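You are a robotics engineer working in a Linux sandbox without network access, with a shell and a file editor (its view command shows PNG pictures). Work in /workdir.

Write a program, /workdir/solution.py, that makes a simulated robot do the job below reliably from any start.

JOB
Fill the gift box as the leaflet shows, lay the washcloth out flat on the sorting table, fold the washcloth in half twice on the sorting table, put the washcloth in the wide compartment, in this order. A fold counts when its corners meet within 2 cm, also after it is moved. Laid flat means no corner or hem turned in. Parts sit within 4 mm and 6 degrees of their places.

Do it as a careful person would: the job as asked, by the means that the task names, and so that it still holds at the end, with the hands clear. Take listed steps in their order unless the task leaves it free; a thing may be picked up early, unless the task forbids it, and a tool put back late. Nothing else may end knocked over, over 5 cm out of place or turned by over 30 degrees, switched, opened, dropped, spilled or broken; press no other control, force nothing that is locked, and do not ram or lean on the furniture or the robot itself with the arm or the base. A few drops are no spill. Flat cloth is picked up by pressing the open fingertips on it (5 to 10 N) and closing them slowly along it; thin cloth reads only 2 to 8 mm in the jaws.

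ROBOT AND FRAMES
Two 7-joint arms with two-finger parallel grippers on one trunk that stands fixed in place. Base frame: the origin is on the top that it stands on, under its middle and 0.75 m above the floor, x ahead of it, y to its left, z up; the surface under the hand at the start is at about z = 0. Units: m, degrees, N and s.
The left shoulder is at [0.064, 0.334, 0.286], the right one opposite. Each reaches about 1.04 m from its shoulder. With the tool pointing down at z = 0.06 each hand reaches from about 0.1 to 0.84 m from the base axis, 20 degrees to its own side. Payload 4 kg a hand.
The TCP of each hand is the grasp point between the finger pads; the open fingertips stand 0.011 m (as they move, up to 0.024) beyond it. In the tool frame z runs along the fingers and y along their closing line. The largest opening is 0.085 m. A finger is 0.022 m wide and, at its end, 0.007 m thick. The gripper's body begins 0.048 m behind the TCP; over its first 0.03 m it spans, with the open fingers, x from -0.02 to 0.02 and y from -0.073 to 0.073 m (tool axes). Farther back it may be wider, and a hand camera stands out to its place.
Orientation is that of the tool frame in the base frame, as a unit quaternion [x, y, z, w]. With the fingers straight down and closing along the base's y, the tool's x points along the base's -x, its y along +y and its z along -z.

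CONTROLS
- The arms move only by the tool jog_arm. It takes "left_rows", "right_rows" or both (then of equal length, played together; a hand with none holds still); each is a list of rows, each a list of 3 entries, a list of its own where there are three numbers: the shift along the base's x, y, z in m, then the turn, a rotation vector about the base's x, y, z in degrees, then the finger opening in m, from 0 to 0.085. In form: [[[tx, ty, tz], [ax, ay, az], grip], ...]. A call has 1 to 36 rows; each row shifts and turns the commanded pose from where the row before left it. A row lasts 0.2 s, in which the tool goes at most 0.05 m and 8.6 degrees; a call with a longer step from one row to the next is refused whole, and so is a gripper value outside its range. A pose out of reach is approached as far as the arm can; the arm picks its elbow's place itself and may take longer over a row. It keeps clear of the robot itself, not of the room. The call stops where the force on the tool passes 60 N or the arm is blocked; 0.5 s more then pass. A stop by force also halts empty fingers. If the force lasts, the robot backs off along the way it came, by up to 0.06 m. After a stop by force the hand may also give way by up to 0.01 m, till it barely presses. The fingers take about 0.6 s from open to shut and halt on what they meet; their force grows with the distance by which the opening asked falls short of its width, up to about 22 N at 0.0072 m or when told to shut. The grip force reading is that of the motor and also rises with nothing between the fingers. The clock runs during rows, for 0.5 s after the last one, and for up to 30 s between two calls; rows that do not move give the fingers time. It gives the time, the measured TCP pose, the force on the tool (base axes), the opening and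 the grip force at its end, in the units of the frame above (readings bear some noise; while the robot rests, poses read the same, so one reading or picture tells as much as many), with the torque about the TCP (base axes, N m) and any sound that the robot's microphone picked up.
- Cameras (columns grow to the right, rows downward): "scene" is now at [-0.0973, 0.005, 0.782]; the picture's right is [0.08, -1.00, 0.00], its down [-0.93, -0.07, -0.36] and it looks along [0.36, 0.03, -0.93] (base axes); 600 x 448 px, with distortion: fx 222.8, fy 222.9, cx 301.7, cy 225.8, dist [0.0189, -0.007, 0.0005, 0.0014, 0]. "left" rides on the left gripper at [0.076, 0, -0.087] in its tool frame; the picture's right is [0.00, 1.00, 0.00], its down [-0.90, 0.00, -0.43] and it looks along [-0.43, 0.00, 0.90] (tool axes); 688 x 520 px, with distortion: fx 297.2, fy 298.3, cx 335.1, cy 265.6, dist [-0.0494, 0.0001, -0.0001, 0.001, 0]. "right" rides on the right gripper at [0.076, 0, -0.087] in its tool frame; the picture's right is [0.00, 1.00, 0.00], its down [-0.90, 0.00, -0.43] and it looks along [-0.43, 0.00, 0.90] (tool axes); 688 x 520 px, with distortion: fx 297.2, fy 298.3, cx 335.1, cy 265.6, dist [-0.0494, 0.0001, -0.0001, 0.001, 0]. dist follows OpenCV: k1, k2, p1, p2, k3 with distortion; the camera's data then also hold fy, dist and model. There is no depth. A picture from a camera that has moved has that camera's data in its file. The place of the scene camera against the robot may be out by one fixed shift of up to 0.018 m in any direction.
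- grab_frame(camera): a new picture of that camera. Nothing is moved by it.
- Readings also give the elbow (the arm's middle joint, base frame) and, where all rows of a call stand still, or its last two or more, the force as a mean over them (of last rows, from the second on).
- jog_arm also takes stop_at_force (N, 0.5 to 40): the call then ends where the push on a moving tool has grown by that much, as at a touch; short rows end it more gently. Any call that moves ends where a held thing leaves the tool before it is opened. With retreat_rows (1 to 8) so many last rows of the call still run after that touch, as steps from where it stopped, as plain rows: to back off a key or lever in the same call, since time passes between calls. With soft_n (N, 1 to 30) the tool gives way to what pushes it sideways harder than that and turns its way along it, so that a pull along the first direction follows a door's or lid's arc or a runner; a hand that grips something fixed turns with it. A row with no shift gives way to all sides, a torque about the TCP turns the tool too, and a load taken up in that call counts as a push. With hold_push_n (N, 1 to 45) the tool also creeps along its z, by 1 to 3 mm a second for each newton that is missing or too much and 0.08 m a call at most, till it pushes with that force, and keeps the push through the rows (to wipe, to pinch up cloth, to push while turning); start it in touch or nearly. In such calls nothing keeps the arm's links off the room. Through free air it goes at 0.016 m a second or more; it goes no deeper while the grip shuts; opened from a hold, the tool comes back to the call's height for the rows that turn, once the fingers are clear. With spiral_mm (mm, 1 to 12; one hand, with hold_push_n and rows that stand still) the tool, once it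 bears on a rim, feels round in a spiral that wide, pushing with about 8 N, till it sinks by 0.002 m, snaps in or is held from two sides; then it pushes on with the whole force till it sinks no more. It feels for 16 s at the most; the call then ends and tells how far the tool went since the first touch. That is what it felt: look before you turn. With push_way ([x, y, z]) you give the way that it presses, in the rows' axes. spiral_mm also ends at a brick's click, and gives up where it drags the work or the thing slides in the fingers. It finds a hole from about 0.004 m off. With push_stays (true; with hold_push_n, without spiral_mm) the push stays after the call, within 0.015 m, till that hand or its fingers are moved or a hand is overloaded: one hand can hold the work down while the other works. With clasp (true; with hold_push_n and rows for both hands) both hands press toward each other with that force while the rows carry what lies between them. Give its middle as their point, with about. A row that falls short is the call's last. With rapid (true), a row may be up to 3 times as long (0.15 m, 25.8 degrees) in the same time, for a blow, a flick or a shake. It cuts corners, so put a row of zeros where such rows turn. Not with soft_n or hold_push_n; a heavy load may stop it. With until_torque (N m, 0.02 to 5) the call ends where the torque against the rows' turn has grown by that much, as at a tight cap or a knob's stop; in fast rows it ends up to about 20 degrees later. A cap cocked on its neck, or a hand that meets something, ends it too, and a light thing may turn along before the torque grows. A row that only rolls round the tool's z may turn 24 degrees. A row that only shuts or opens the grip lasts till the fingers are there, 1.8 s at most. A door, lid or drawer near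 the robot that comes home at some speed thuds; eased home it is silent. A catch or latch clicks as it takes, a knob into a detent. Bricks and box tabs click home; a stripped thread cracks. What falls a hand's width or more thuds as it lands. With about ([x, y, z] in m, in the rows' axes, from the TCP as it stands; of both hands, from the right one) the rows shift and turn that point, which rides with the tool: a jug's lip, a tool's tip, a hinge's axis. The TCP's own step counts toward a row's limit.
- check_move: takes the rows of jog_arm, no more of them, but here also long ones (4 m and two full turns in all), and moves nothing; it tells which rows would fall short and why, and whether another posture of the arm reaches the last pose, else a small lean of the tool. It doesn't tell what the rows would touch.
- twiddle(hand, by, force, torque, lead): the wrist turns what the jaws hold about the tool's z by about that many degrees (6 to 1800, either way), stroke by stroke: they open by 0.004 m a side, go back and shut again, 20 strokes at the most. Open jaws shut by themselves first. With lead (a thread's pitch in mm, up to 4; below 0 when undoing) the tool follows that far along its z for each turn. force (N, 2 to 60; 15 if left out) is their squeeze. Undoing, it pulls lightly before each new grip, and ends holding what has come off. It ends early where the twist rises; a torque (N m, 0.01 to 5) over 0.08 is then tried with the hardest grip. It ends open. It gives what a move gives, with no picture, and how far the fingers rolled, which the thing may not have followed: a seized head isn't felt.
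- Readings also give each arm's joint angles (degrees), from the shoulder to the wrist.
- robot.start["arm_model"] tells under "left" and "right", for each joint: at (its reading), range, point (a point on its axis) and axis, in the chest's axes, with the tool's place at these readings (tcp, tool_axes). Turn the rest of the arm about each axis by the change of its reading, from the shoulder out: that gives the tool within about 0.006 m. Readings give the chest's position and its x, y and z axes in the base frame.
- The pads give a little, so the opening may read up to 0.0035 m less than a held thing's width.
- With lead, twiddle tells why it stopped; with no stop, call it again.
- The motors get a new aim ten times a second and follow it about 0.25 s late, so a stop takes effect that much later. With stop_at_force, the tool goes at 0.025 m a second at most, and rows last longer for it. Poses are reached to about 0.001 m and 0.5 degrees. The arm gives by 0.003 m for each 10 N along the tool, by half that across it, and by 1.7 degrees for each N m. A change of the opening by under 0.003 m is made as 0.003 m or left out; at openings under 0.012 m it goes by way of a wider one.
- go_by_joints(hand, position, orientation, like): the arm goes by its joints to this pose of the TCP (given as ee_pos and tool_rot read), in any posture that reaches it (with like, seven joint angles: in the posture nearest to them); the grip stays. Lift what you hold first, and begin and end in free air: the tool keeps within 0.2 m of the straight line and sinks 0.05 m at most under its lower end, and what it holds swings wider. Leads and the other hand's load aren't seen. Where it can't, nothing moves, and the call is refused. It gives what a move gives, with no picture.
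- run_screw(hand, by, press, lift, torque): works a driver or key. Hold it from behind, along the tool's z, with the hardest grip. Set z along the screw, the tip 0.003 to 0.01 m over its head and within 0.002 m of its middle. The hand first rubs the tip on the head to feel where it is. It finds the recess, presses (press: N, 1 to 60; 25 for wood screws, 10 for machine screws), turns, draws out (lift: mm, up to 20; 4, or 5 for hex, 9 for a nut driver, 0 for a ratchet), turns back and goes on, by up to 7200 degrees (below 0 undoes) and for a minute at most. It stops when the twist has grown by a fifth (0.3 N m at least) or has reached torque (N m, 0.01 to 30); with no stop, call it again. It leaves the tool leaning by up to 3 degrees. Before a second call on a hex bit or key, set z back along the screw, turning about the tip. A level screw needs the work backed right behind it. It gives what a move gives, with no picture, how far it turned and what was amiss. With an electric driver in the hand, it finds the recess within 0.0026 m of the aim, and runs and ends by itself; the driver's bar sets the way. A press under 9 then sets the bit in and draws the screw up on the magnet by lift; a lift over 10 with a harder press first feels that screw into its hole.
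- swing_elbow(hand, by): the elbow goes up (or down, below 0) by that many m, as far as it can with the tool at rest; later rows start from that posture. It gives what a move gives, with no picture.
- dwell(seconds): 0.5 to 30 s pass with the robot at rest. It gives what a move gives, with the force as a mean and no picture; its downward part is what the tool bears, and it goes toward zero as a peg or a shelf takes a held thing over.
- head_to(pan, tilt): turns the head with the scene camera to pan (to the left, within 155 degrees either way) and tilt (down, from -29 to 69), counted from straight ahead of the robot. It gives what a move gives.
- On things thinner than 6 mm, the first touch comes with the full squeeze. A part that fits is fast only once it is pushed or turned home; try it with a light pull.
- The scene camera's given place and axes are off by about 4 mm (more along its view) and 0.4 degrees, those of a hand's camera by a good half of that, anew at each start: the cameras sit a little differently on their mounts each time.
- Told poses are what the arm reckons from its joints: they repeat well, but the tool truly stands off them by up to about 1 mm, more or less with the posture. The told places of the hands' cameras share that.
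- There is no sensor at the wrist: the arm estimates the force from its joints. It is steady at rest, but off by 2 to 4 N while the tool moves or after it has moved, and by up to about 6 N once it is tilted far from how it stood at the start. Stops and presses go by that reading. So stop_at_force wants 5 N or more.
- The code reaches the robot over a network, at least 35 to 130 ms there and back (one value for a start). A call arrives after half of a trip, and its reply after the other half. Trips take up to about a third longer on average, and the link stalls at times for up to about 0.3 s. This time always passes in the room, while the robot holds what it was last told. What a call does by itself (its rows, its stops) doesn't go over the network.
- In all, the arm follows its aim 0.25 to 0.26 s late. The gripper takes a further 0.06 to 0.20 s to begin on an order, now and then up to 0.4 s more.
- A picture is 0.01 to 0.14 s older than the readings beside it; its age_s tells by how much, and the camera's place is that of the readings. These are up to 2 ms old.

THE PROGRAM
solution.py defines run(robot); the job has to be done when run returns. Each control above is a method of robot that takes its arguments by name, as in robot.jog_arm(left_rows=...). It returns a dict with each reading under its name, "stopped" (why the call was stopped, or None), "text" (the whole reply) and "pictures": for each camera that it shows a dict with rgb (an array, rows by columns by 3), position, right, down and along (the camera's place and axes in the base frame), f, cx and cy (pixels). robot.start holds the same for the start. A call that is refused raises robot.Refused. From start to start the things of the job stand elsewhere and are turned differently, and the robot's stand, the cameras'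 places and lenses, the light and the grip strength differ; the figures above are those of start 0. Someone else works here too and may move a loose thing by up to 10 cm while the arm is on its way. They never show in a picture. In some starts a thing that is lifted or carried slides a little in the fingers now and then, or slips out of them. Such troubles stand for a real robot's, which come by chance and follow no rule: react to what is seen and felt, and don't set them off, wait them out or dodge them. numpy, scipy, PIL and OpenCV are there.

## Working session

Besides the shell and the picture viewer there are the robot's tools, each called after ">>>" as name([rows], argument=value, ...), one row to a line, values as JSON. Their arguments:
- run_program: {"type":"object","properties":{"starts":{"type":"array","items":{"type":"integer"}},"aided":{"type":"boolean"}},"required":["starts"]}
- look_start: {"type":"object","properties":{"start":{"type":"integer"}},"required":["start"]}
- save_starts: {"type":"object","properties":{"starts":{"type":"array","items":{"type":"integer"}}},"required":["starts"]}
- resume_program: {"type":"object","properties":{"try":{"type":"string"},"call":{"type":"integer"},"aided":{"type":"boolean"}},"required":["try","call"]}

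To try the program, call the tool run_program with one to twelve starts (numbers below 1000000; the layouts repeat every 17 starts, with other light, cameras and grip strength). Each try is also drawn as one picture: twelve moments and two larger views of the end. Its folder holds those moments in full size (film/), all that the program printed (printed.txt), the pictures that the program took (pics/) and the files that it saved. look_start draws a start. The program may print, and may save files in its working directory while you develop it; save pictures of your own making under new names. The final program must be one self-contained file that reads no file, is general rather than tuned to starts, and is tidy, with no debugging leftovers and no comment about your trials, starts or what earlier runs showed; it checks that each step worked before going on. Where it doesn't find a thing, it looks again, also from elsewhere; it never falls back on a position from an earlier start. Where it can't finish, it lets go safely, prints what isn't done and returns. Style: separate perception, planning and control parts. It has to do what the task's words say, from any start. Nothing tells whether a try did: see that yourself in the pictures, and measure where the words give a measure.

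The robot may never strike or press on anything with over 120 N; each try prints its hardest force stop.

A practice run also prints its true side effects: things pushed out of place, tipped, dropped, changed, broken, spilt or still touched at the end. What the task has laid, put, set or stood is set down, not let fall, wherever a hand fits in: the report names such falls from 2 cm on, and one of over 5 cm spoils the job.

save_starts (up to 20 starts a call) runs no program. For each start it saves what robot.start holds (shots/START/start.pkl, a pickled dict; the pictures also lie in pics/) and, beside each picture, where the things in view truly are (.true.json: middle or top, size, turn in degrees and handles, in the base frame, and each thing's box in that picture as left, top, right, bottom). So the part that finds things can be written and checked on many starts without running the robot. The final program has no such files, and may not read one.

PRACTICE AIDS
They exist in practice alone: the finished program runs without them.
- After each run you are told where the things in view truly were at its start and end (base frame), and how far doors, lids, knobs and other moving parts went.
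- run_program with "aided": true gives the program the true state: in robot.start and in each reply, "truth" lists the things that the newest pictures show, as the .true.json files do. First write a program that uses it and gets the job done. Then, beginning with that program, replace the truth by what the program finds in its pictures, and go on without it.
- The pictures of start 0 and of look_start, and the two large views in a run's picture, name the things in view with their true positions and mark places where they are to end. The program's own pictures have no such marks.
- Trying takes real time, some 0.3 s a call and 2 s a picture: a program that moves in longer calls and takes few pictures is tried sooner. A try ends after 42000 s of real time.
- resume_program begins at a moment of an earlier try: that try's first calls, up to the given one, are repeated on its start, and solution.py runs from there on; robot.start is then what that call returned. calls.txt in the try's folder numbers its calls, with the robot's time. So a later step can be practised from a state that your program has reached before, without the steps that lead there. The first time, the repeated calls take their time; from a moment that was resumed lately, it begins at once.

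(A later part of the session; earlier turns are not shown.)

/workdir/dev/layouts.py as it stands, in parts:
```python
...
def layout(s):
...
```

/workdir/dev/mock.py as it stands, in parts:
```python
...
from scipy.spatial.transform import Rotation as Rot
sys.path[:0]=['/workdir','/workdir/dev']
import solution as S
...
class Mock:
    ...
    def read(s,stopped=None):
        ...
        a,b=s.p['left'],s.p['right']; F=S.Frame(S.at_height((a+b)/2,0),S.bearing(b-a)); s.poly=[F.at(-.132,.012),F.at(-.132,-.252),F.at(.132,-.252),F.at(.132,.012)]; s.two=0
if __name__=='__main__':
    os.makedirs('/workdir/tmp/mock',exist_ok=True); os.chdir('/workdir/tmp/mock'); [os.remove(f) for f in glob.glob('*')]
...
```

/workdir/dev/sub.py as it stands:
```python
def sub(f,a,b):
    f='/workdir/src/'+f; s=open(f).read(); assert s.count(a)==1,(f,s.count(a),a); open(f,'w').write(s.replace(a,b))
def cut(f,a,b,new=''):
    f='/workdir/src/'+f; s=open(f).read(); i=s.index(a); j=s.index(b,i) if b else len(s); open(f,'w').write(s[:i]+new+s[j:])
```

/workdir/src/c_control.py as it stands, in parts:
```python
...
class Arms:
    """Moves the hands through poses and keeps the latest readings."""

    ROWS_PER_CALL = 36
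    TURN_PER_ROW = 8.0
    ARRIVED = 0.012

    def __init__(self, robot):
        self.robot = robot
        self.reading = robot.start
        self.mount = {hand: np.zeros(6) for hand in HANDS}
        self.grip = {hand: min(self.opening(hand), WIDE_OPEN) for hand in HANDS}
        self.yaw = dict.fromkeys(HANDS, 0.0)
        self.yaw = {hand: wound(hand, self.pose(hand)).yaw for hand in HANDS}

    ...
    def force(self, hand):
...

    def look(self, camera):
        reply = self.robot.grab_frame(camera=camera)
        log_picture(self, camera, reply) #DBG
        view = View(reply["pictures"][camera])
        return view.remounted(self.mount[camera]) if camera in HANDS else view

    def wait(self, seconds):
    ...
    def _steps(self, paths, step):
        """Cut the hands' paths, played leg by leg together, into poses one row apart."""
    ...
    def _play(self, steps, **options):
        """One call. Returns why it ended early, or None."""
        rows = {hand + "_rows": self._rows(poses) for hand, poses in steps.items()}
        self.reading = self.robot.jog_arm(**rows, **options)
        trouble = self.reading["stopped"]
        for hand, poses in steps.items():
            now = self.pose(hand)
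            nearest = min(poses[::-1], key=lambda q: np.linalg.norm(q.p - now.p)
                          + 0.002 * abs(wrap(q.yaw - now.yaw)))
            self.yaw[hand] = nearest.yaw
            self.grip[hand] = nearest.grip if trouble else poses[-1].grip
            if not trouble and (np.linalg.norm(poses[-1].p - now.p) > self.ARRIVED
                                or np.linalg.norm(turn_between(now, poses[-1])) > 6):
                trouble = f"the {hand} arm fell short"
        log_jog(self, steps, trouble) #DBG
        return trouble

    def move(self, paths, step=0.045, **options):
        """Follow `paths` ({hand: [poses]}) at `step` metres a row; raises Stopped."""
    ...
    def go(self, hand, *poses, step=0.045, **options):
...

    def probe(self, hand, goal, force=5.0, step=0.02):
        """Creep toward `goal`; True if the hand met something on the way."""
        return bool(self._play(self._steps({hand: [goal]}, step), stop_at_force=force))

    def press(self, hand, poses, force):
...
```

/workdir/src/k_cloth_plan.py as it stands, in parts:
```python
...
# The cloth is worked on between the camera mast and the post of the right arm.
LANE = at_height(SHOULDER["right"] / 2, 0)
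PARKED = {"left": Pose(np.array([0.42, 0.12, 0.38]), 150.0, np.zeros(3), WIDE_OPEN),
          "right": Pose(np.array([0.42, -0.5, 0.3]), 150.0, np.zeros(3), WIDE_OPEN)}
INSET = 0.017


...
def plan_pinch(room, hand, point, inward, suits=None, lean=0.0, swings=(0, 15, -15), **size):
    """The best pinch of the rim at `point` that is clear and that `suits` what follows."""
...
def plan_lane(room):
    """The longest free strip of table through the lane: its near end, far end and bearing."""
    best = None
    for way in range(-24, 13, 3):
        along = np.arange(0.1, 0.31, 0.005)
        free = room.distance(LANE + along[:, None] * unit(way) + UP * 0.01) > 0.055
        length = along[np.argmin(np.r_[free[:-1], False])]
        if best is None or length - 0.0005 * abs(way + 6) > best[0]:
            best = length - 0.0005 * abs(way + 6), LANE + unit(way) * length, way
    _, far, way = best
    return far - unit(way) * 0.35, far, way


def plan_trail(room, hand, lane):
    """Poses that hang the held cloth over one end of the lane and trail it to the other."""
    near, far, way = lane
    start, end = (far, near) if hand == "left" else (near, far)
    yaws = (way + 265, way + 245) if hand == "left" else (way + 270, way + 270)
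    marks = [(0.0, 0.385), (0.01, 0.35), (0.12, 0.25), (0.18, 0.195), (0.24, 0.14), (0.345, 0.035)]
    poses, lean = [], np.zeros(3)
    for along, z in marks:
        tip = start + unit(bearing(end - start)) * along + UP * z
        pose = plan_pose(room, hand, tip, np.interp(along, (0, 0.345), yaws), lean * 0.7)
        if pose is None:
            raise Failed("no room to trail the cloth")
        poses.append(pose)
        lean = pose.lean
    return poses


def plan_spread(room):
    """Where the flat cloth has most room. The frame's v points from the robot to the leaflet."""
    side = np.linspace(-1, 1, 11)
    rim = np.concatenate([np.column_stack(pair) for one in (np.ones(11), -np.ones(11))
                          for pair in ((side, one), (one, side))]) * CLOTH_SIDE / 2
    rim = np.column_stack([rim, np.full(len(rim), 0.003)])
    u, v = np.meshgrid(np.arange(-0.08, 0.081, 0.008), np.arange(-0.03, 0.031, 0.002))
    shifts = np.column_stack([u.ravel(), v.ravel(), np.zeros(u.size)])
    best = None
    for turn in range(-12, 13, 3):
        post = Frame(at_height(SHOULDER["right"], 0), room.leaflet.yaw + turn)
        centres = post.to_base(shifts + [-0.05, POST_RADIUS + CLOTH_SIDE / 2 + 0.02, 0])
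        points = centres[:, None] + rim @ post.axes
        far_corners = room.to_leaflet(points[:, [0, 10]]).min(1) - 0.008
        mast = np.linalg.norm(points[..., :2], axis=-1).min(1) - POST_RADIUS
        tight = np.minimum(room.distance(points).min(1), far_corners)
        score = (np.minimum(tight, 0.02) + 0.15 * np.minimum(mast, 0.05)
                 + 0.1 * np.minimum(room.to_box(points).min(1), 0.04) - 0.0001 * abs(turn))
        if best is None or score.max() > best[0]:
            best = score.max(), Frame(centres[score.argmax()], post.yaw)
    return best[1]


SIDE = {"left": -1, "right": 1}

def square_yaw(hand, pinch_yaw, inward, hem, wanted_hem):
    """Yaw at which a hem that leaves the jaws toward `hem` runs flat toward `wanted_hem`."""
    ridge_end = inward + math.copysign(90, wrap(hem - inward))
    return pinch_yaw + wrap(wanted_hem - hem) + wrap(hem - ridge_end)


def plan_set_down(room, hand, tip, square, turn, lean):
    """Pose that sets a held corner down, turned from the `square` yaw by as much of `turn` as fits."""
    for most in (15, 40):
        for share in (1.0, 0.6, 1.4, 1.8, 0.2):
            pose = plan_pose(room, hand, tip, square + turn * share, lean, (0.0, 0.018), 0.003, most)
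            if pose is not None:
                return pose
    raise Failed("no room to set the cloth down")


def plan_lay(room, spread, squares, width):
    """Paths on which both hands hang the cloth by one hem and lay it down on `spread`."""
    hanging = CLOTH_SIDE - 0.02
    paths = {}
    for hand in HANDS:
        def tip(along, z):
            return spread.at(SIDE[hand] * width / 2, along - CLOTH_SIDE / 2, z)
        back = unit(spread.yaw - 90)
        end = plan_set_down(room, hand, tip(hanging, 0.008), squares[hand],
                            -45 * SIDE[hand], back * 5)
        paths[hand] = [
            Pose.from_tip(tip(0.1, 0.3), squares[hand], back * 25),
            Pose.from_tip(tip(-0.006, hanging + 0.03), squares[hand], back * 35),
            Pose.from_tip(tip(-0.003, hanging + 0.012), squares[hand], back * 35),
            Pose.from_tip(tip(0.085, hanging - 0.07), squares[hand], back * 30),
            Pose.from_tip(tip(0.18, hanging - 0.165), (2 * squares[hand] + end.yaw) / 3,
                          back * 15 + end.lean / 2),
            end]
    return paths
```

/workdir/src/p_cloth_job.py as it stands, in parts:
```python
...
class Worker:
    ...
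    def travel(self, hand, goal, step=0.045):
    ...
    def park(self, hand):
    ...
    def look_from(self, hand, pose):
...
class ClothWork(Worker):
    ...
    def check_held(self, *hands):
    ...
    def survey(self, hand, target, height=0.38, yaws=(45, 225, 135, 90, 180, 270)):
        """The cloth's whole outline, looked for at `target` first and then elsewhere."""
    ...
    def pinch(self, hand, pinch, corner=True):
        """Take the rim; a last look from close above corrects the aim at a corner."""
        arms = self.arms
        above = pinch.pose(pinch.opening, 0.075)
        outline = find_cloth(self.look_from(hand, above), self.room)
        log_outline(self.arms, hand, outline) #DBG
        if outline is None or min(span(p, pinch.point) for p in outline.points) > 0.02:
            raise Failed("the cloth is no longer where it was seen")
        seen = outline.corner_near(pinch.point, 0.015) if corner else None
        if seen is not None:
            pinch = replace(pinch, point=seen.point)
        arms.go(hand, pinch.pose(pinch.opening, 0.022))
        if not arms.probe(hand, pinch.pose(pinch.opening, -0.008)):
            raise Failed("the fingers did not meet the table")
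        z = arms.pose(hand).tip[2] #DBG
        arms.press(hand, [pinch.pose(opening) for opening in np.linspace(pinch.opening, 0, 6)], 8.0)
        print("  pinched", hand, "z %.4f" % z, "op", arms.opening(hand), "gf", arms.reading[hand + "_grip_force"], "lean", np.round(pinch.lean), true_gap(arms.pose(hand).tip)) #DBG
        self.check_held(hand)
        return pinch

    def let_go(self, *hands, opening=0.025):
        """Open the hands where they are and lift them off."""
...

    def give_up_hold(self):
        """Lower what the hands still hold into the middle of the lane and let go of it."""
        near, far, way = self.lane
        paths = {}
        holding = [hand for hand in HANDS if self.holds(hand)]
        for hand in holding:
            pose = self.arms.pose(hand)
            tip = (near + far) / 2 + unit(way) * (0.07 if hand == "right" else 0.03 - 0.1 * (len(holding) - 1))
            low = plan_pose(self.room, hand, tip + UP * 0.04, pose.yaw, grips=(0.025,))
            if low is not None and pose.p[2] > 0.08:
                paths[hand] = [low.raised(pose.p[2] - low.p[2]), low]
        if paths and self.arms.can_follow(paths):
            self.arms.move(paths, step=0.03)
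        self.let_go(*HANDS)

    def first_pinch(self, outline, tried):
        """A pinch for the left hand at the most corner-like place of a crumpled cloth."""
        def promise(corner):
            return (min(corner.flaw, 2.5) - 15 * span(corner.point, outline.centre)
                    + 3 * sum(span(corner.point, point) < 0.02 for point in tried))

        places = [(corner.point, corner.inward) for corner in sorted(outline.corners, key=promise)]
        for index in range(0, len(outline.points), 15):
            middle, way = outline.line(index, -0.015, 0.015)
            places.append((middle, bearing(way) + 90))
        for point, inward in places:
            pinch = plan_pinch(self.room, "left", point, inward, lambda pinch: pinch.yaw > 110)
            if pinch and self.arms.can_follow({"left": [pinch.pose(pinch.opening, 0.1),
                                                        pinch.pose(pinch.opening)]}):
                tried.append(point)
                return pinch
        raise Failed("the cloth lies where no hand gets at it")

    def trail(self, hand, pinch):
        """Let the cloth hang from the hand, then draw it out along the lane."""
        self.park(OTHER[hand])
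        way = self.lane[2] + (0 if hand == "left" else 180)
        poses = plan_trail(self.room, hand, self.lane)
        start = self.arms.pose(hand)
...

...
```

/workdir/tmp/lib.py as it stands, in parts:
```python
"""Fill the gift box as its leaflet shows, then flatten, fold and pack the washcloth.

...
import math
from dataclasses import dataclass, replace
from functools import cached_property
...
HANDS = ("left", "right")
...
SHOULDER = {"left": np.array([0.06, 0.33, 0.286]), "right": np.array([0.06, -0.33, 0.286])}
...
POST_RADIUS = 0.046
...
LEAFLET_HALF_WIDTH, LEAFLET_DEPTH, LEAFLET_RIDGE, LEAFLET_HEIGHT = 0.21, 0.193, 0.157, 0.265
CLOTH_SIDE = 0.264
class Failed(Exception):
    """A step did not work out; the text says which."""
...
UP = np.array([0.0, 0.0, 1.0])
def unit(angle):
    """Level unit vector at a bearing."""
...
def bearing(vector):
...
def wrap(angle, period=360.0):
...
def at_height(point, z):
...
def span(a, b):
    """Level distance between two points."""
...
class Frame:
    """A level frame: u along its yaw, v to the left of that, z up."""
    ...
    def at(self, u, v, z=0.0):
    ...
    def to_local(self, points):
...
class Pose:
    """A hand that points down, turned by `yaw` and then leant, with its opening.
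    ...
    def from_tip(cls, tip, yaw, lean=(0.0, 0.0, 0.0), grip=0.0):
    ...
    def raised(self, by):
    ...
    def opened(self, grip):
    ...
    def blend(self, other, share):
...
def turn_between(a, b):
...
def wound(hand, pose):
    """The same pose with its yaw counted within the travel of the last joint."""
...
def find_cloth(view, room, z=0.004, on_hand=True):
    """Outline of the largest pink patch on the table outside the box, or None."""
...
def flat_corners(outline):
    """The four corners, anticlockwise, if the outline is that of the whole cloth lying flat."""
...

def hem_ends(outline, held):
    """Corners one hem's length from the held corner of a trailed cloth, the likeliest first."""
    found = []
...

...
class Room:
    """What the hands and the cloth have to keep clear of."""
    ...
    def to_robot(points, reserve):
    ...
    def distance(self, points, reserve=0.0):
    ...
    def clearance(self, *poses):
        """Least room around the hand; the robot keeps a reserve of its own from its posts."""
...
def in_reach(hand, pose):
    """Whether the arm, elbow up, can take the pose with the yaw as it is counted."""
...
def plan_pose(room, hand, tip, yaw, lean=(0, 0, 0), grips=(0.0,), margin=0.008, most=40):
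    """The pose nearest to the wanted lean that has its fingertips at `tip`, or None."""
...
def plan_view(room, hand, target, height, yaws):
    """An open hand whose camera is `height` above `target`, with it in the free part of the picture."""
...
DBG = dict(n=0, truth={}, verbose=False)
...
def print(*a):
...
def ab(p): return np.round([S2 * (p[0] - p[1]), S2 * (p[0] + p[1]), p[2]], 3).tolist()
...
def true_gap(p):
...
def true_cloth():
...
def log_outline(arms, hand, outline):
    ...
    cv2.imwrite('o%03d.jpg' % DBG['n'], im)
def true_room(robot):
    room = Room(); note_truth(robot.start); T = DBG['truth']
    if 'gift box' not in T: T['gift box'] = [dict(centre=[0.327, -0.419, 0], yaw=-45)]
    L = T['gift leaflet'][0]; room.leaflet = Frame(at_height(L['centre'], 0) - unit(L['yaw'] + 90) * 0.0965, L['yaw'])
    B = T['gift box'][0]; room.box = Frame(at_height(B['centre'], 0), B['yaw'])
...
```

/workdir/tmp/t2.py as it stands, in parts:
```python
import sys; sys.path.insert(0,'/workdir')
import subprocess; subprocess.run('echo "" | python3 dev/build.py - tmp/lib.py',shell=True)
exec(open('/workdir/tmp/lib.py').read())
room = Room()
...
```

View /workdir/tmp/m.jpg

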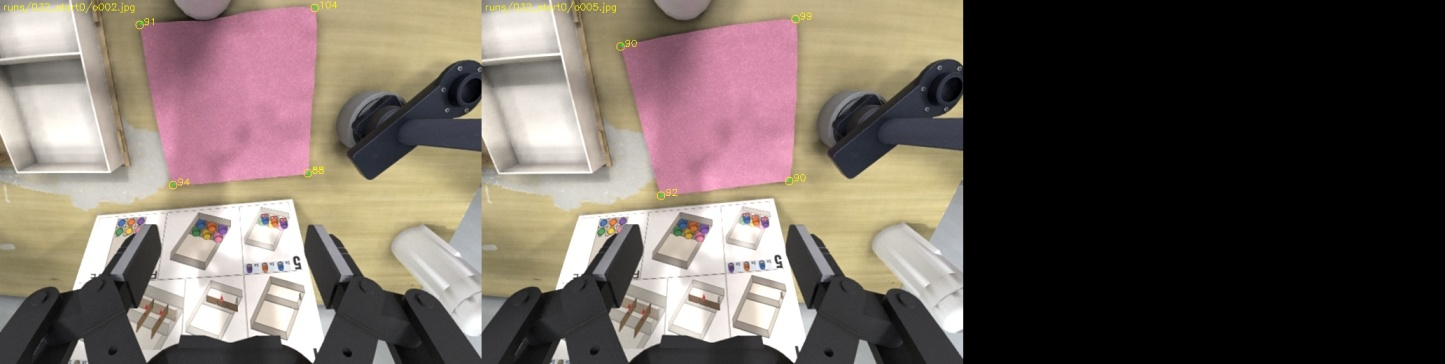

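```bash
cd /workdir && python3 - <<'E'
import sys; sys.path.insert(0,'dev')
from sub import *
# control
sub('c_control.py','    ARRIVED = 0.012\n','    ARRIVED = 0.02\n')
sub('c_control.py','''            if not trouble and (np.linalg.norm(poses[-1].p - now.p) > self.ARRIVED
                                or np.linalg.norm(turn_between(now, poses[-1])) > 6):''','''            slack = 0.3 if "out of reach" in self.reading["text"] else 1.0
            if not trouble and (np.linalg.norm(poses[-1].p - now.p) > self.ARRIVED * slack
                                or np.linalg.norm(turn_between(now, poses[-1])) > 12 * slack):''')
sub('c_control.py','''    def probe(self, hand, goal, force=5.0, step=0.02):
        """Creep toward `goal`; True if the hand met something on the way."""
        return bool(self._play(self._steps({hand: [goal]}, step), stop_at_force=force))
''','''    def probe(self, goals, force=5.0):
        """Creep toward `goals` ({hand: pose}); True if a hand met resistance on the way."""
        paths = {hand: [goal] for hand, goal in goals.items()}
        return bool(self._play(self._steps(paths, 0.02), stop_at_force=force))
''')
sub('c_control.py','''    def look(self, camera):''','''    def tips_apart(self):
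        return np.linalg.norm(self.pose("left").tip - self.pose("right").tip)

    def look(self, camera):''')
# perception
cut('h_cloth_seen.py','def hem_ends(',None,'''def free_hems(outline):
    """Pairs of crisp corners, in anticlockwise order, with a whole straight hem between them."""
    crisp = [corner for corner in outline.corners if corner.flaw < 1]
    pairs = []
    for a, b in zip(crisp, crisp[1:] + crisp[:1]):
        length = span(a.point, b.point)
        along_rim = (b.index - a.index) % len(outline.points) * outline.SPACING
        if abs(length - CLOTH_SIDE) < 0.025 and along_rim < 1.12 * length:
            pairs.append((a, b))
    return pairs


''')
# planning
cut('k_cloth_plan.py','def plan_trail(','def plan_spread','''def plan_way(room, hand, marks):
    """Poses through `marks`, pairs of a place for the fingertips and a yaw, leant as needed."""
    poses, lean = [], np.zeros(3)
    for tip, yaw in marks:
        pose = plan_pose(room, hand, tip, yaw, lean * 0.7)
        if pose is None:
            raise Failed("no room to carry the cloth")
        poses.append(pose)
        lean = pose.lean
    return poses


def plan_trail(room, lane):
    """The left hand hangs the cloth over the far end of the lane and trails it to the near end."""
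    far, way = lane
    marks = [(0.0, 0.385), (0.01, 0.35), (0.12, 0.25), (0.18, 0.195), (0.24, 0.14), (0.33, 0.035)]
    return plan_way(room, "left", [(far - unit(way) * along + UP * z, way + 90 - 60 * along)
                                   for along, z in marks])


def plan_drape(room, spread, right_yaw):
    """Hung by two opposite corners, the cloth is draped so that a third lands in the open."""
    shared = [(0.03, 0.25), (0.06, 0.235), (0.055, 0.205), (-0.02, 0.135)]
    left = [spread.at(-0.12, v, z) for v, z in shared + [(-0.11, 0.04)]]
    right = [spread.at(0.15, v, z) for v, z in shared] + [spread.at(0.115, -0.04, 0.045)]
    return {"left": plan_way(room, "left", [(tip, spread.yaw + 90) for tip in left]),
            "right": plan_way(room, "right", [(tip, right_yaw) for tip in right])}


def plan_nudge(room):
    """Poses that ease the leaflet back where it leaves too little table for the cloth, or None."""
    u, v, _ = room.leaflet.to_local(SHOULDER["right"])
    by = min(0.038, v + POST_RADIUS + CLOTH_SIDE + 0.052)
    if by < 0.008:
        return None
    z = 0.03
    touch = z * LEAFLET_RIDGE / LEAFLET_HEIGHT - 0.011
    return [wound("left", Pose.from_tip(room.leaflet.at(u, touch + push, z), room.leaflet.yaw + 90))
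            for push in (-0.015, by)]


''')
sub('k_cloth_plan.py','''    """The longest free strip of table through the lane: its near end, far end and bearing."""''','''    """The longest free strip of table through the lane: its far end and its bearing."""''')
sub('k_cloth_plan.py','''    _, far, way = best
    return far - unit(way) * 0.35, far, way
''','''    return best[1:]
''')
sub('k_cloth_plan.py','LANE = at_height(SHOULDER["right"] / 2, 0)','LANE = at_height(SHOULDER["right"] * 0.45, 0)')
sub('k_cloth_plan.py','INSET = 0.017\n','HEM_IN_HAND = CLOTH_SIDE - 0.04\n')
cut('k_cloth_plan.py','def square_yaw(','def plan_set_down','''def square_yaw(hand, pinch, hem, spread):
    """Yaw at which the hem that leaves a pinch toward `hem` runs untwisted to the other hand."""
    wanted = spread.yaw + 90 + 90 * SIDE[hand]
    pad_end = pinch.inward + math.copysign(90, wrap(hem - pinch.inward))
    return pinch.yaw + wrap(wanted - hem) + wrap(hem - pad_end)


def plan_hem_pinch(room, hand, corner, far_end, spread):
    """A pinch of `corner` that lets the hem toward `far_end` be laid; with its square yaw."""
    hem = bearing(far_end - corner.point)
    wanted = {"left": (0, 180), "right": (180,)}[hand]

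    def suits(pinch):
        return any(abs(square_yaw(hand, pinch, hem, spread) - spread.yaw - turn) < 1
                   for turn in wanted)

    pinch = plan_pinch(room, hand, corner.point, corner.inward, suits)
    return pinch and (pinch, square_yaw(hand, pinch, hem, spread))


''')
sub('k_cloth_plan.py','''def plan_lay(room''','''def plan_stretch(spread, squares, width):
    """Poses in which the hands hold one hem `width` long, with the cloth hanging free."""
    return {hand: Pose.from_tip(spread.at(SIDE[hand] * width / 2, 0.03, 0.29), squares[hand],
                                unit(spread.yaw - 90) * 10) for hand in HANDS}


def plan_lay(room''')
sub('k_cloth_plan.py','tip(0.1, 0.3), squares','tip(0.08, 0.29), squares')
# job
cut('p_cloth_job.py','    def give_up_hold','    def first_pinch','''    def give_up_hold(self):
        """Lower what the hands still hold onto the table, as far as they can, and let go."""
        paths = {}
        for hand in filter(self.holds, HANDS):
            pose = self.arms.pose(hand)
            tip = self.spread.at(SIDE[hand] * 0.085, 0.03, 0.04)
            low = plan_pose(self.room, hand, tip, pose.yaw, grips=(0.025,))
            if low is not None and pose.p[2] > 0.08:
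                low = low.opened(0.0)
                paths[hand] = [low.raised(pose.p[2] - low.p[2]), low]
        with suppress(Stopped):
            if paths:
                self.arms.move(paths, step=0.03)
        for hand in HANDS:
            with suppress(Stopped):
                self.let_go(hand)

''')
sub('a_head.py','from dataclasses','from contextlib import suppress\nfrom dataclasses')
sub('p_cloth_job.py','if not arms.probe(hand, pinch.pose(pinch.opening, -0.008)):','if not arms.probe({hand: pinch.pose(pinch.opening, -0.008)}):')
sub('p_cloth_job.py','plan_pinch(self.room, "left", point, inward, lambda pinch: pinch.yaw > 110)','plan_pinch(self.room, "left", point, inward, lambda pinch: 0 < pinch.yaw < 200)')
cut('p_cloth_job.py','    def trail(',None,'''    def outline_at(self, hand, target, height, yaws):
        pose = plan_view(self.room, hand, at_height(target, 0), height, yaws)
        outline = find_cloth(self.look_from(hand, pose), self.room)
        log_outline(self.arms, hand, outline) #DBG
        if outline is None or not outline.corners:
            raise Failed("no corner of the cloth is in sight")
        return outline

    def trail(self, pinch):
        """Hang the cloth from the left hand and draw it out; returns the corner at its far end."""
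        arms, way = self.arms, self.lane[1]
        self.park("right")
        self.pinch("left", pinch)
        poses = plan_trail(self.room, self.lane)
        start = arms.pose("left")
        lift = start.blend(poses[0], 0.4)
        arms.go("left", start.raised(0.04), lift.raised(0.3 - lift.p[2]), poses[0], step=0.035)
        arms.wait(0.6)
        arms.go("left", *poses[1:], step=0.03)
        self.check_held("left")
        held = arms.pose("left").tip
        outline = self.outline_at("right", held + unit(way) * 0.28, 0.25, [way + 90, way + 270])
        end = max(outline.corners, key=lambda corner: span(corner.point, held) - 0.01 * corner.flaw)
        print(" trail length %.3f" % span(end.point, held), "held", true_gap(held), "end", true_gap(end.point), "flaw %.1f" % end.flaw) #DBG
        return end

    def take_diagonal(self, pinch):
        """End with two opposite corners in the hands: what hangs lowest is always a corner."""
        for attempt in range(4):
            end = self.trail(pinch)
            length = span(end.point, self.arms.pose("left").tip)
            pinch = plan_pinch(self.room, "right", end.point, end.inward,
                               lambda pinch: pinch.yaw < 200)
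            if pinch and end.flaw < 2 and length > (0.28 if attempt else 0.315):
                return self.pinch("right", pinch)
            self.let_go("left")
            pinch = plan_pinch(self.room, "left", end.point, end.inward,
                               lambda pinch: 0 < pinch.yaw < 200)
            if pinch is None:
                break
        raise Failed("no two opposite corners came free")

    def draw_out_hem(self, pinch):
        """Get both ends of a hem into the hands; returns the yaws that may leave it untwisted."""
        arms, spread = self.arms, self.spread
        pinch = self.take_diagonal(pinch)
        right_yaw = pinch.yaw + wrap(spread.yaw + 180 - pinch.inward)
        paths = plan_drape(self.room, spread, max(right_yaw, 65))
        self.lift({hand: paths[hand][:2] for hand in HANDS})
        arms.move({hand: paths[hand][2:] for hand in HANDS}, step=0.025)
        self.let_go("right")
        self.check_held("left")
        held = arms.pose("left").tip
        outline = self.outline_at("right", spread.at(0.015, 0.05), 0.22, [spread.yaw + 180])
        for corner in sorted(outline.corners, key=lambda corner: 0.015 * corner.flaw
                             - spread.to_local(corner.point)[1]):
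            length = span(corner.point, held)
            print("   apex", ab(corner.point), "len %.3f ang %.0f flaw %.1f" % (length, corner.angle, corner.flaw), true_gap(corner.point)) #DBG
            if corner.flaw < 2 and 0.16 < length < CLOTH_SIDE and spread.to_local(corner.point)[1] > 0:
                plan = plan_hem_pinch(self.room, "right", corner, held, spread)
                if plan:
                    self.pinch("right", plan[0])
                    return {"left": [spread.yaw + 180, spread.yaw], "right": [plan[1]]}
        raise Failed("no side corner landed in the open")

    def take_free_hem(self, outline):
        """Take both ends of a hem that lies open on the leaflet's side, if there is one."""
        for right, left in free_hems(outline):
            if abs(wrap(bearing(right.point - left.point) - self.spread.yaw)) > 50:
                continue
            plans = {"left": plan_hem_pinch(self.room, "left", left, right.point, self.spread),
                     "right": plan_hem_pinch(self.room, "right", right, left.point, self.spread)}
            if all(plans.values()):
                for hand, (pinch, _) in plans.items():
                    self.pinch(hand, pinch)
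                return {hand: [square] for hand, (_, square) in plans.items()}
        return None

    def lift(self, paths):
        """Raise the cloth in both hands onto `paths` without pulling it taut on the way."""
        ways = {}
        for hand, path in paths.items():
            part_way = self.arms.pose(hand).blend(path[0], 0.3)
            ways[hand] = [part_way.raised(0.15 - part_way.p[2])] + path
        self.arms.move(ways, step=0.03)
        self.check_held(*HANDS)

    def feel_hem(self, choices):
        """The yaws at which the hem is longest, as a twist shortens it, and its length."""
        arms, slack, felt = self.arms, HEM_IN_HAND - 0.03, []
        for yaws in itertools.product(choices["left"], choices["right"]):
            squares = dict(zip(HANDS, yaws))
            paths = {hand: [pose] for hand, pose in plan_stretch(self.spread, squares, slack).items()}
            if felt:
                arms.move(paths)
            else:
                self.lift(paths)
            arms.probe(plan_stretch(self.spread, squares, HEM_IN_HAND + 0.03), force=6.0)
            self.check_held(*HANDS)
            felt.append((arms.tips_apart(), squares))
            print(" felt %.4f" % felt[-1][0], squares, arms.force("left"), arms.force("right"), arms.reading["stopped"]) #DBG
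            arms.move({hand: [pose] for hand, pose in plan_stretch(self.spread, squares, slack).items()})
        length, squares = max(felt, key=lambda pair: pair[0])
        if abs(length - HEM_IN_HAND) > 0.026:
            raise Failed("the hands do not hold the ends of one hem")
        arms.move({hand: [pose] for hand, pose in plan_stretch(self.spread, squares, slack).items()})
        return squares, length

    def lay_flat(self, choices):
        squares, length = self.feel_hem(choices)
        paths = plan_lay(self.room, self.spread, squares, length - 0.006)
        self.arms.move({hand: paths[hand][:2] for hand in HANDS}, step=0.025)
        self.arms.wait(0.6)
        self.arms.move({hand: paths[hand][2:] for hand in HANDS}, step=0.022)
        self.check_held(*HANDS)
        self.let_go(*HANDS)

    def make_room(self):
        poses = plan_nudge(self.room)
        if poses:
            self.travel("left", poses[0])
            self.arms.go("left", poses[1], poses[1].blend(poses[0], 0.4).raised(0.03), step=0.012)
            self.survey("left", LANE); true_leaflet(self.room) #DBG
        self.lane, self.spread = plan_lane(self.room), plan_spread(self.room)
        print("lane", ab(self.lane[0]), self.lane[1], "spread", ab(self.spread.origin), self.spread.yaw + 45) #DBG

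    def flatten(self):
        tried = []
        for _ in range(10):
            try:
                self.park("right")
                outline = self.survey("left", self.spread.origin)
                corners = flat_corners(outline)
                print("survey t", self.arms.reading["t"], "area %.2f" % (outline.area / CLOTH_SIDE ** 2), "flat", corners is not None, true_cloth()) #DBG
                if corners:
                    return corners
                self.lay_flat(self.take_free_hem(outline)
                              or self.draw_out_hem(self.first_pinch(outline, tried)))
            except Failed as trouble:
                print("Flattening starts over:", trouble)
                self.give_up_hold()
        raise Failed("the washcloth did not come to lie flat")


''')
sub('y_debug.py','def true_room','''def true_leaflet(room):
    L = DBG['truth']['gift leaflet'][0]; room.leaflet = Frame(at_height(L['centre'], 0) - unit(L['yaw'] + 90) * 0.0965, L['yaw'])
def true_room''')
E
cat > dev/run_flat.py <<'E'


def run(robot):
    arms = Arms(robot); room = true_room(robot); w = ClothWork(arms, room)
    try:
        arms.go('left', arms.pose('left').raised(0.36 - arms.pose('left').p[2]))
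        w.make_room()
        w.flatten()
    except Failed as e:
        print('FAILED', e)
E
cat dev/mock.py; cat > tmp/t3.py <<'E'
import sys,subprocess; sys.path.insert(0,'/workdir/dev')
subprocess.run('echo "" | python3 dev/build.py - tmp/lib.py',shell=True)
from layouts import layout
exec(open('/workdir/tmp/lib.py').read())
def room_of(s):
    T=layout(s)['T']; room=Room(); L=T['gift leaflet'][0]
    room.leaflet = Frame(at_height(L['centre'], 0) - unit(L['yaw'] + 90) * 0.0965, L['yaw'])
    B=T.get('gift box',[dict(centre=[0.327,-0.419,0],yaw=-45)])[0]; room.box=Frame(at_height(B['centre'],0),B['yaw'])
    n=plan_nudge(room)
    if n: room.leaflet.origin=room.leaflet.origin+(n[1].p-n[0].p)*(1-0.015/span(n[1].p,n[0].p))*0.9
    return room
if __name__=='__main__':
  for s in range(17):
    room=room_of(s); lane,sp=plan_lane(room),plan_spread(room)
    out=[s,ab(lane[0])[:2],lane[1],ab(sp.origin)[:2],sp.yaw+45]
    def L(ps): return [int(np.linalg.norm(p.lean)) for p in ps]
    try: out+=['trail',L(plan_trail(room,lane))]
    except Failed as e: out+=[str(e)]
    try: d=plan_drape(room,sp,65); out+=['drape',L(d['left']),L(d['right'])]
    except Failed as e: out+=[str(e)]
    for l in (0,180):
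      try:
        p=plan_lay(room,sp,dict(left=sp.yaw+l,right=sp.yaw+180),0.22); st=plan_stretch(sp,dict(left=sp.yaw+l,right=sp.yaw+180),0.25)
        out+=['lay',[(all(in_reach(h,q) for q in p[h]+[st[h]]),round(room.clearance(*p[h],st[h])*1000)) for h in HANDS]]
      except Failed as e: out+=[str(e)]
    print(*out)
E
python3 tmp/t3.py
```

```text
"""kinematic stand-in that only catches python slips"""
import pickle, numpy as np, cv2, sys, os, json, glob
from scipy.spatial.transform import Rotation as Rot
sys.path[:0]=['/workdir','/workdir/dev']
import solution as S
from layouts import truth
class Mock:
    class Refused(Exception): pass
    def __init__(s,n):
        s.start=pickle.load(open(f'/workdir/shots/{n}/start.pkl','rb')); s.start['truth']=[t for v in truth(n).values() for t in v]
        s.p={h:np.array(s.start[h+'_ee_pos']) for h in S.HANDS}; s.R={h:Rot.from_quat(s.start[h+'_tool_rot']) for h in S.HANDS}; s.g=dict(left=.085,right=.085); s.t=0
        s.poly=[S.P(*q) for q in ((.12,-.08),(.22,-.1),(.27,0),(.15,.04))]
    def read(s,stopped=None):
        r=dict(t=round(s.t,1),stopped=stopped,text='')
        for h in S.HANDS: r.update({h+'_ee_pos':s.p[h].tolist(),h+'_tool_rot':s.R[h].as_quat().tolist(),h+'_opening':max(s.g[h],0.003),h+'_ft_force':[0,0,0]})
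        return r
    def jog_arm(s,stop_at_force=None,**kw):
        s.t+=.5
        for h in S.HANDS:
            rows=kw.get(h+'_rows') or []; assert len(rows)<=36
            for d,w,g in rows:
                assert np.linalg.norm(d)<=.05 and np.linalg.norm(w)<=8.6 and 0<=g<=.085,(d,w,g)
                s.p[h]=s.p[h]+d; s.R[h]=Rot.from_rotvec(w,degrees=True)*s.R[h]; s.g[h]=g
        s.t+=.2*max(len(kw.get(h+'_rows') or []) for h in S.HANDS)
        if hasattr(s,'hook'): s.hook(s)
        return s.read('force has grown' if stop_at_force else None)
    def dwell(s,seconds): s.t+=seconds; return s.read()
    def head_to(s,**k): return s.read()
    def check_move(s,**k): return dict(text='every row is in reach')
    def grab_frame(s,camera):
        p=dict(s.start['pictures'][camera])
        if camera!='scene':
            R=s.R[camera].as_matrix(); p['position']=s.p[camera]+R@[.076,0,-.087]; p['right'],p['down'],p['along']=R@[0,1,0],R@[-.902,0,-.431],R@[-.431,0,.902]
        im=np.zeros_like(p['rgb']); im[:]=(150,130,80); v=S.View(p)
        q=np.concatenate([np.linspace(a,b,20) for a,b in zip(s.poly,s.poly[1:]+s.poly[:1])])+[0,0,.004]
        cv2.fillPoly(im,[v.project(q).round().astype(np.int32)],(200,120,150)); p['rgb']=im
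        return dict(pictures={camera:p},text='')
def flat_hook(s):
    held=[h for h in S.HANDS if s.g[h]==0]
    if len(held)==1 and s.p[held[0]][2]<.07 and getattr(s,'high',0):
        h=held[0]; F=S.Frame(S.at_height(s.p[h],0),S.bearing(S.LANE+S.unit(0)*.1-s.p[h])); s.poly=[F.at(-.017,0),F.at(.235,-.08),F.at(.35,0),F.at(.235,.08)]; s.high=0
        s.poly=[F.at(-.017,0),F.at(.24,-.06),F.at(.25,-.025),F.at(.35,0),F.at(.25,.025),F.at(.24,.06)]
    if len(held)==1 and s.p[held[0]][2]>.3: s.high=1
    if len(held)==2 and s.p['left'][2]>.2: s.two=1
    if len(held)==2 and s.p['left'][2]<.05 and getattr(s,'two',0):
        a,b=s.p['left'],s.p['right']; F=S.Frame(S.at_height((a+b)/2,0),S.bearing(b-a)); s.poly=[F.at(-.132,.012),F.at(-.132,-.252),F.at(.132,-.252),F.at(.132,.012)]; s.two=0
if __name__=='__main__':
    os.makedirs('/workdir/tmp/mock',exist_ok=True); os.chdir('/workdir/tmp/mock'); [os.remove(f) for f in glob.glob('*')]
    m=Mock(int(sys.argv[1])); m.hook=flat_hook; S.run(m); print(m.t); print(open('log.txt').read()[-3000:])
0 [0.361, 0.106] -6 [0.234, 0.003] 7.0 trail [5, 3, 2, 1, 1, 0] drape [0, 0, 0, 0, 0] [0, 0, 0, 0, 10] lay [(True, -3), (True, 30)] lay [(True, 12), (True, 30)]
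1 [0.361, 0.106] -6 [0.236, 0.009] -3.0 trail [5, 3, 2, 1, 1, 0] drape [0, 0, 0, 0, 0] [0, 0, 0, 0, 15] lay [(True, 3), (True, 10)] lay [(True, 30), (True, 10)]
2 [0.371, 0.093] -9 [0.24, 0.022] -15.0 trail [5, 3, 2, 1, 1, 0] drape [0, 0, 0, 0, 0] [0, 0, 0, 0, 15] lay [(False, -7), (True, -6)] lay [(True, 19), (True, -6)]
3 [0.357, 0.103] -6 [0.218, 0.019] -9.0 trail [0, 0, 0, 0, 0, 0] drape [0, 0, 0, 0, 0] [0, 0, 0, 0, 15] lay [(True, -16), (True, -4)] lay [(True, 18), (True, -4)]
4 [0.357, 0.103] -6 [0.217, 0.02] -11.0 trail [0, 0, 0, 0, 0, 0] drape [0, 0, 0, 0, 0] [0, 0, 0, 0, 15] lay [(False, -19), (True, -7)] lay [(True, 14), (True, -7)]
5 [0.361, 0.106] -6 [0.233, 0.007] 14.0 trail [5, 3, 2, 1, 1, 0] drape [0, 0, 0, 0, 0] [0, 0, 0, 0, 10] lay [(True, -13), (True, 31)] lay [(True, 14), (True, 31)]
6 [0.361, 0.106] -6 [0.228, 0.004] 4.0 trail [5, 3, 2, 1, 1, 0] drape [0, 0, 0, 0, 0] [0, 0, 0, 0, 15] lay [(True, -4), (True, 20)] lay [(True, 15), (True, 20)]
7 [0.361, 0.106] -6 [0.235, 0.003] 9.0 trail [5, 3, 2, 1, 1, 0] drape [0, 0, 0, 0, 0] [0, 0, 0, 0, 10] lay [(True, -8), (True, 34)] lay [(True, 25), (True, 34)]
8 [0.361, 0.106] -6 [0.23, 0.003] 8.0 trail [5, 3, 2, 1, 1, 0] drape [0, 0, 0, 0, 0] [0, 0, 0, 0, 10] lay [(True, -9), (True, 32)] lay [(True, 15), (True, 32)]
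9 [0.361, 0.106] -6 [0.248, 0.008] -4.0 trail [5, 3, 2, 1, 1, 0] drape [0, 0, 0, 0, 0] [0, 0, 0, 0, 15] lay [(True, 12), (True, 14)] lay [(True, 20), (True, 14)]
10 [0.371, 0.093] -9 [0.24, 0.019] -13.0 trail [5, 3, 2, 1, 1, 0] drape [0, 0, 0, 0, 0] [0, 0, 0, 0, 15] lay [(False, -4), (True, -4)] lay [(True, 17), (True, -4)]
11 [0.361, 0.106] -6 [0.244, 0.001] 4.0 trail [5, 3, 2, 1, 1, 0] drape [0, 0, 0, 0, 0] [0, 0, 0, 0, 10] lay [(True, 8), (True, 27)] lay [(True, 18), (True, 27)]
12 [0.371, 0.093] -9 [0.238, 0.014] -8.0 trail [5, 3, 2, 1, 1, 0] drape [0, 0, 0, 0, 0] [0, 0, 0, 0, 15] lay [(True, 1), (True, 4)] lay [(True, 20), (True, 4)]
13 [0.361, 0.106] -6 [0.229, 0.003] 6.0 trail [5, 3, 2, 1, 1, 0] drape [0, 0, 0, 0, 0] [0, 0, 0, 0, 10] lay [(True, -4), (True, 26)] lay [(True, 20), (True, 26)]
14 [0.371, 0.093] -9 [0.233, 0.019] -11.0 trail [5, 3, 2, 1, 1, 0] drape [0, 0, 0, 0, 0] [0, 0, 0, 0, 15] lay [(False, -7), (True, -2)] lay [(True, 20), (True, -2)]
15 [0.361, 0.106] -6 [0.234, 0.007] 0.0 trail [5, 3, 2, 1, 1, 0] drape [0, 0, 0, 0, 0] [0, 0, 0, 0, 15] lay [(True, 2), (True, 15)] lay [(True, 28), (True, 15)]
16 [0.371, 0.093] -9 [0.24, 0.02] -13.0 trail [5, 3, 2, 1, 1, 0] drape [0, 0, 0, 0, 0] [0, 0, 0, 0, 15] lay [(False, -2), (True, -2)] lay [(True, 20), (True, -2)]
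```

```bash
cd /workdir && python3 - <<'E'
import sys; sys.path.insert(0,'dev')
from sub import *
sub('k_cloth_plan.py','''    poses, lean = [], np.zeros(3)
    for tip, yaw in marks:
        pose = plan_pose(room, hand, tip, yaw, lean * 0.7)
        if pose is None:
            raise Failed("no room to carry the cloth")
        poses.append(pose)
        lean = pose.lean
    return poses''','''    poses = []
    for tip, yaw in marks:
        pose = plan_pose(room, hand, tip, yaw, poses[-1].lean * 0.7 if poses else lean, margin=0.005)
        if pose is None:
            raise Failed("no room to carry the cloth")
        poses.append(pose)
    return poses''')
sub('k_cloth_plan.py','def plan_way(room, hand, marks):','def plan_way(room, hand, marks, lean=(0, 0, 0)):')
sub('k_cloth_plan.py','''        tight = np.minimum(room.distance(points).min(1), far_corners)''','''        hand = room.to_robot(centres + [0.11, -CLOTH_SIDE / 2, 0.2] @ post.axes, 0.03)
        tight = np.minimum.reduce([room.distance(points).min(1), far_corners, hand])''')
cut('k_cloth_plan.py','def plan_stretch(',None,'''def plan_stretch(spread, squares, width):
    """Poses in which the hands hold one hem `width` long, with the cloth hanging free."""
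    return {hand: Pose.from_tip(spread.at(SIDE[hand] * width / 2 + 0.015, 0.05, 0.29),
                                squares[hand] - 20 * SIDE[hand], unit(spread.yaw - 90) * 5)
            for hand in HANDS}


def plan_lay(room, spread, squares, width):
    """Paths on which both hands hang the cloth by one hem and lay it down on `spread`."""
    hanging = CLOTH_SIDE - 0.02
    marks = [(0.09, 0.04), (0.0, 0.03), (0.0, 0.012), (0.045, -0.03), (0.09, -0.073),
             (0.135, -0.118), (0.18, -0.163), (0.215, -0.2)]
    paths = {}
    for hand, side in SIDE.items():
        def tip(along, z):
            return spread.at(side * width / 2, along - CLOTH_SIDE / 2, z)
        end = plan_set_down(room, hand, tip(hanging + 0.003, 0.008), squares[hand], -45 * side,
                            np.zeros(3))
        yaws = np.interp([along for along, _ in marks], (0.1, hanging),
                         (squares[hand] - 20 * side, end.yaw))
        paths[hand] = plan_way(room, hand, [(tip(along, hanging + above), yaw)
                                            for (along, above), yaw in zip(marks, yaws)]) + [end]
    return paths


''')
E
sed -i 's/round(room.clearance(\*p\[h\],st\[h\])\*1000))/round(room.clearance(*[a.blend(b,k\/4) for a,b in zip([st[h]]+p[h],p[h]) for k in range(5)])*1000),max(L(p[h])))/' tmp/t3.py; python3 tmp/t3.py | cut -c1-400
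```

```text
0 [0.361, 0.106] -6 [0.234, 0.003] 7.0 trail [5, 3, 2, 1, 1, 0] drape [0, 0, 0, 0, 0] [0, 0, 0, 0, 10] lay [(True, -1, 0), (True, 4, 8)] lay [(True, 21, 0), (True, 4, 8)]
1 [0.361, 0.106] -6 [0.244, 0.011] -3.0 trail [5, 3, 2, 1, 1, 0] drape [0, 0, 0, 0, 0] [0, 0, 0, 0, 15] lay [(True, 9, 0), (True, 6, 23)] lay [(True, 37, 0), (True, 6, 23)]
2 [0.371, 0.093] -9 [0.264, 0.005] -9.0 trail [5, 3, 2, 1, 1, 0] drape [0, 0, 0, 0, 0] [0, 0, 0, 0, 15] lay [(True, 24, 0), (True, 6, 27)] lay [(True, 37, 0), (True, 6, 27)]
3 [0.357, 0.103] -6 [0.224, -0.001] 3.0 trail [0, 0, 0, 0, 0, 0] drape [0, 0, 0, 0, 0] [0, 0, 0, 0, 15] lay [(True, -2, 8), (True, 5, 23)] lay [(True, 26, 0), (True, 5, 23)]
4 [0.357, 0.103] -6 [0.233, 0.007] -2.0 trail [0, 0, 0, 0, 0, 0] drape [0, 0, 0, 0, 0] [0, 0, 0, 0, 15] lay [(True, 0, 5), (True, 6, 27)] lay [(True, 34, 0), (True, 6, 27)]
5 [0.361, 0.106] -6 [0.233, 0.007] 14.0 trail [5, 3, 2, 1, 1, 0] drape [0, 0, 0, 0, 0] [0, 0, 0, 0, 10] lay [(True, -3, 5), (True, 19, 0)] lay [(True, 7, 0), (True, 19, 0)]
6 [0.361, 0.106] -6 [0.228, 0.004] 4.0 trail [5, 3, 2, 1, 1, 0] drape [0, 0, 0, 0, 0] [0, 0, 0, 0, 15] lay [(True, 1, 8), (True, 5, 19)] lay [(True, 23, 0), (True, 5, 19)]
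7 [0.361, 0.106] -6 [0.235, 0.003] 9.0 trail [5, 3, 2, 1, 1, 0] drape [0, 0, 0, 0, 0] [0, 0, 0, 0, 10] lay [(True, 3, 0), (True, 4, 5)] lay [(True, 22, 0), (True, 4, 5)]
8 [0.361, 0.106] -6 [0.23, 0.003] 8.0 trail [5, 3, 2, 1, 1, 0] drape [0, 0, 0, 0, 0] [0, 0, 0, 0, 10] lay [(True, -3, 0), (True, 4, 8)] lay [(True, 24, 0), (True, 4, 8)]
9 [0.361, 0.106] -6 [0.248, 0.01] -4.0 trail [5, 3, 2, 1, 1, 0] drape [0, 0, 0, 0, 0] [0, 0, 0, 0, 15] lay [(True, 10, 0), (True, 6, 23)] lay [(True, 27, 0), (True, 6, 23)]
10 [0.371, 0.093] -9 [0.247, 0.002] -4.0 trail [5, 3, 2, 1, 1, 0] drape [0, 0, 0, 0, 0] [0, 0, 0, 0, 15] lay [(True, 13, 0), (True, 9, 26)] lay [(True, 35, 0), (True, 9, 26)]
11 [0.361, 0.106] -6 [0.244, 0.001] 4.0 trail [5, 3, 2, 1, 1, 0] drape [0, 0, 0, 0, 0] [0, 0, 0, 0, 10] lay [(True, 12, 0), (True, 4, 8)] lay [(True, 27, 0), (True, 4, 8)]
12 [0.371, 0.093] -9 [0.262, 0.011] -8.0 trail [5, 3, 2, 1, 1, 0] drape [0, 0, 0, 0, 0] [0, 0, 0, 0, 15] lay [(True, 22, 0), (True, 6, 23)] lay [(True, 28, 0), (True, 6, 23)]
13 [0.361, 0.106] -6 [0.229, 0.003] 6.0 trail [5, 3, 2, 1, 1, 0] drape [0, 0, 0, 0, 0] [0, 0, 0, 0, 10] lay [(True, -2, 5), (True, 6, 16)] lay [(True, 28, 0), (True, 6, 16)]
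14 [0.371, 0.093] -9 [0.261, 0.009] -8.0 trail [5, 3, 2, 1, 1, 0] drape [0, 0, 0, 0, 0] [0, 0, 0, 0, 15] lay [(True, 22, 0), (True, 5, 23)] lay [(True, 35, 0), (True, 5, 23)]
15 [0.361, 0.106] -6 [0.242, 0.007] 0.0 trail [5, 3, 2, 1, 1, 0] drape [0, 0, 0, 0, 0] [0, 0, 0, 0, 15] lay [(True, 7, 0), (True, 6, 19)] lay [(True, 36, 0), (True, 6, 19)]
16 [0.371, 0.093] -9 [0.247, 0.006] -4.0 trail [5, 3, 2, 1, 1, 0] drape [0, 0, 0, 0, 0] [0, 0, 0, 0, 15] lay [(True, 12, 0), (True, 6, 23)] lay [(True, 38, 0), (True, 6, 23)]
```

```bash
cd /workdir && sed -i 's/else lean, margin=0.005)/else lean, margin=0.01)/' src/k_cloth_plan.py && python3 tmp/t3.py | grep -c "no room"; python3 dev/build.py dev/run_flat.py && python3 dev/mock.py 1 | tail -12 | cut -c1-200
```

```text
0
Traceback (most recent call last):
  File "/workdir/dev/mock.py", line 49, in <module>
    m=Mock(int(sys.argv[1])); m.hook=flat_hook; S.run(m); print(m.t); print(open('log.txt').read()[-3000:])
                                                ~~~~~^^^
  File "/workdir/solution.py", line 1123, in run
    w.flatten()
    ~~~~~~~~~^^
  File "/workdir/solution.py", line 1057, in flatten
    or self.draw_out_hem(self.first_pinch(outline, tried)))
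       ~~~~~~~~~~~~~~~~~^^^^^^^^^^^^^^^^^^^^^^^^^^^^^^^^^^
  File "/workdir/solution.py", line 965, in draw_out_hem
    pinch = self.take_diagonal(pinch)
  File "/workdir/solution.py", line 949, in take_diagonal
    end = self.trail(pinch)
  File "/workdir/solution.py", line 932, in trail
    self.pinch("left", pinch)
    ~~~~~~~~~~^^^^^^^^^^^^^^^
  File "/workdir/solution.py", line 875, in pinch
    print("  pinched", hand, "z %.4f" % z, "op", arms.opening(hand), "gf", arms.reading[hand + "_grip_force"], "lean", np.round(pinch.lean), true_gap(arms.pose(hand).tip)) #DBG
                                                                           ~~~~~~~~~~~~^^^^^^^^^^^^^^^^^^^^^^
KeyError: 'left_grip_force'
```

```bash
cd /workdir && sed -i "s/h+'_ft_force':\[0,0,0\]/h+'_ft_force':[0,0,0],h+'_grip_force':20/" dev/mock.py && python3 dev/mock.py 1 | tail -8 | cut -c1-200
```

```text
[86]  trail length 0.349 held c2:92mm end c0:176mm flaw 3.0
[87]   pinched left z -0.0080 op 0.003 gf 20 lean [-0.  0.  0.] c0:149mm
[88]  trail length 0.349 held c2:92mm end c0:176mm flaw 3.0
[89]   pinched left z -0.0080 op 0.003 gf 20 lean [-0.  0.  0.] c0:149mm
[90]  trail length 0.349 held c2:92mm end c0:176mm flaw 3.0
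[90] Flattening starts over: no two opposite corners came free
[90] FAILED the washcloth did not come to lie flat
```

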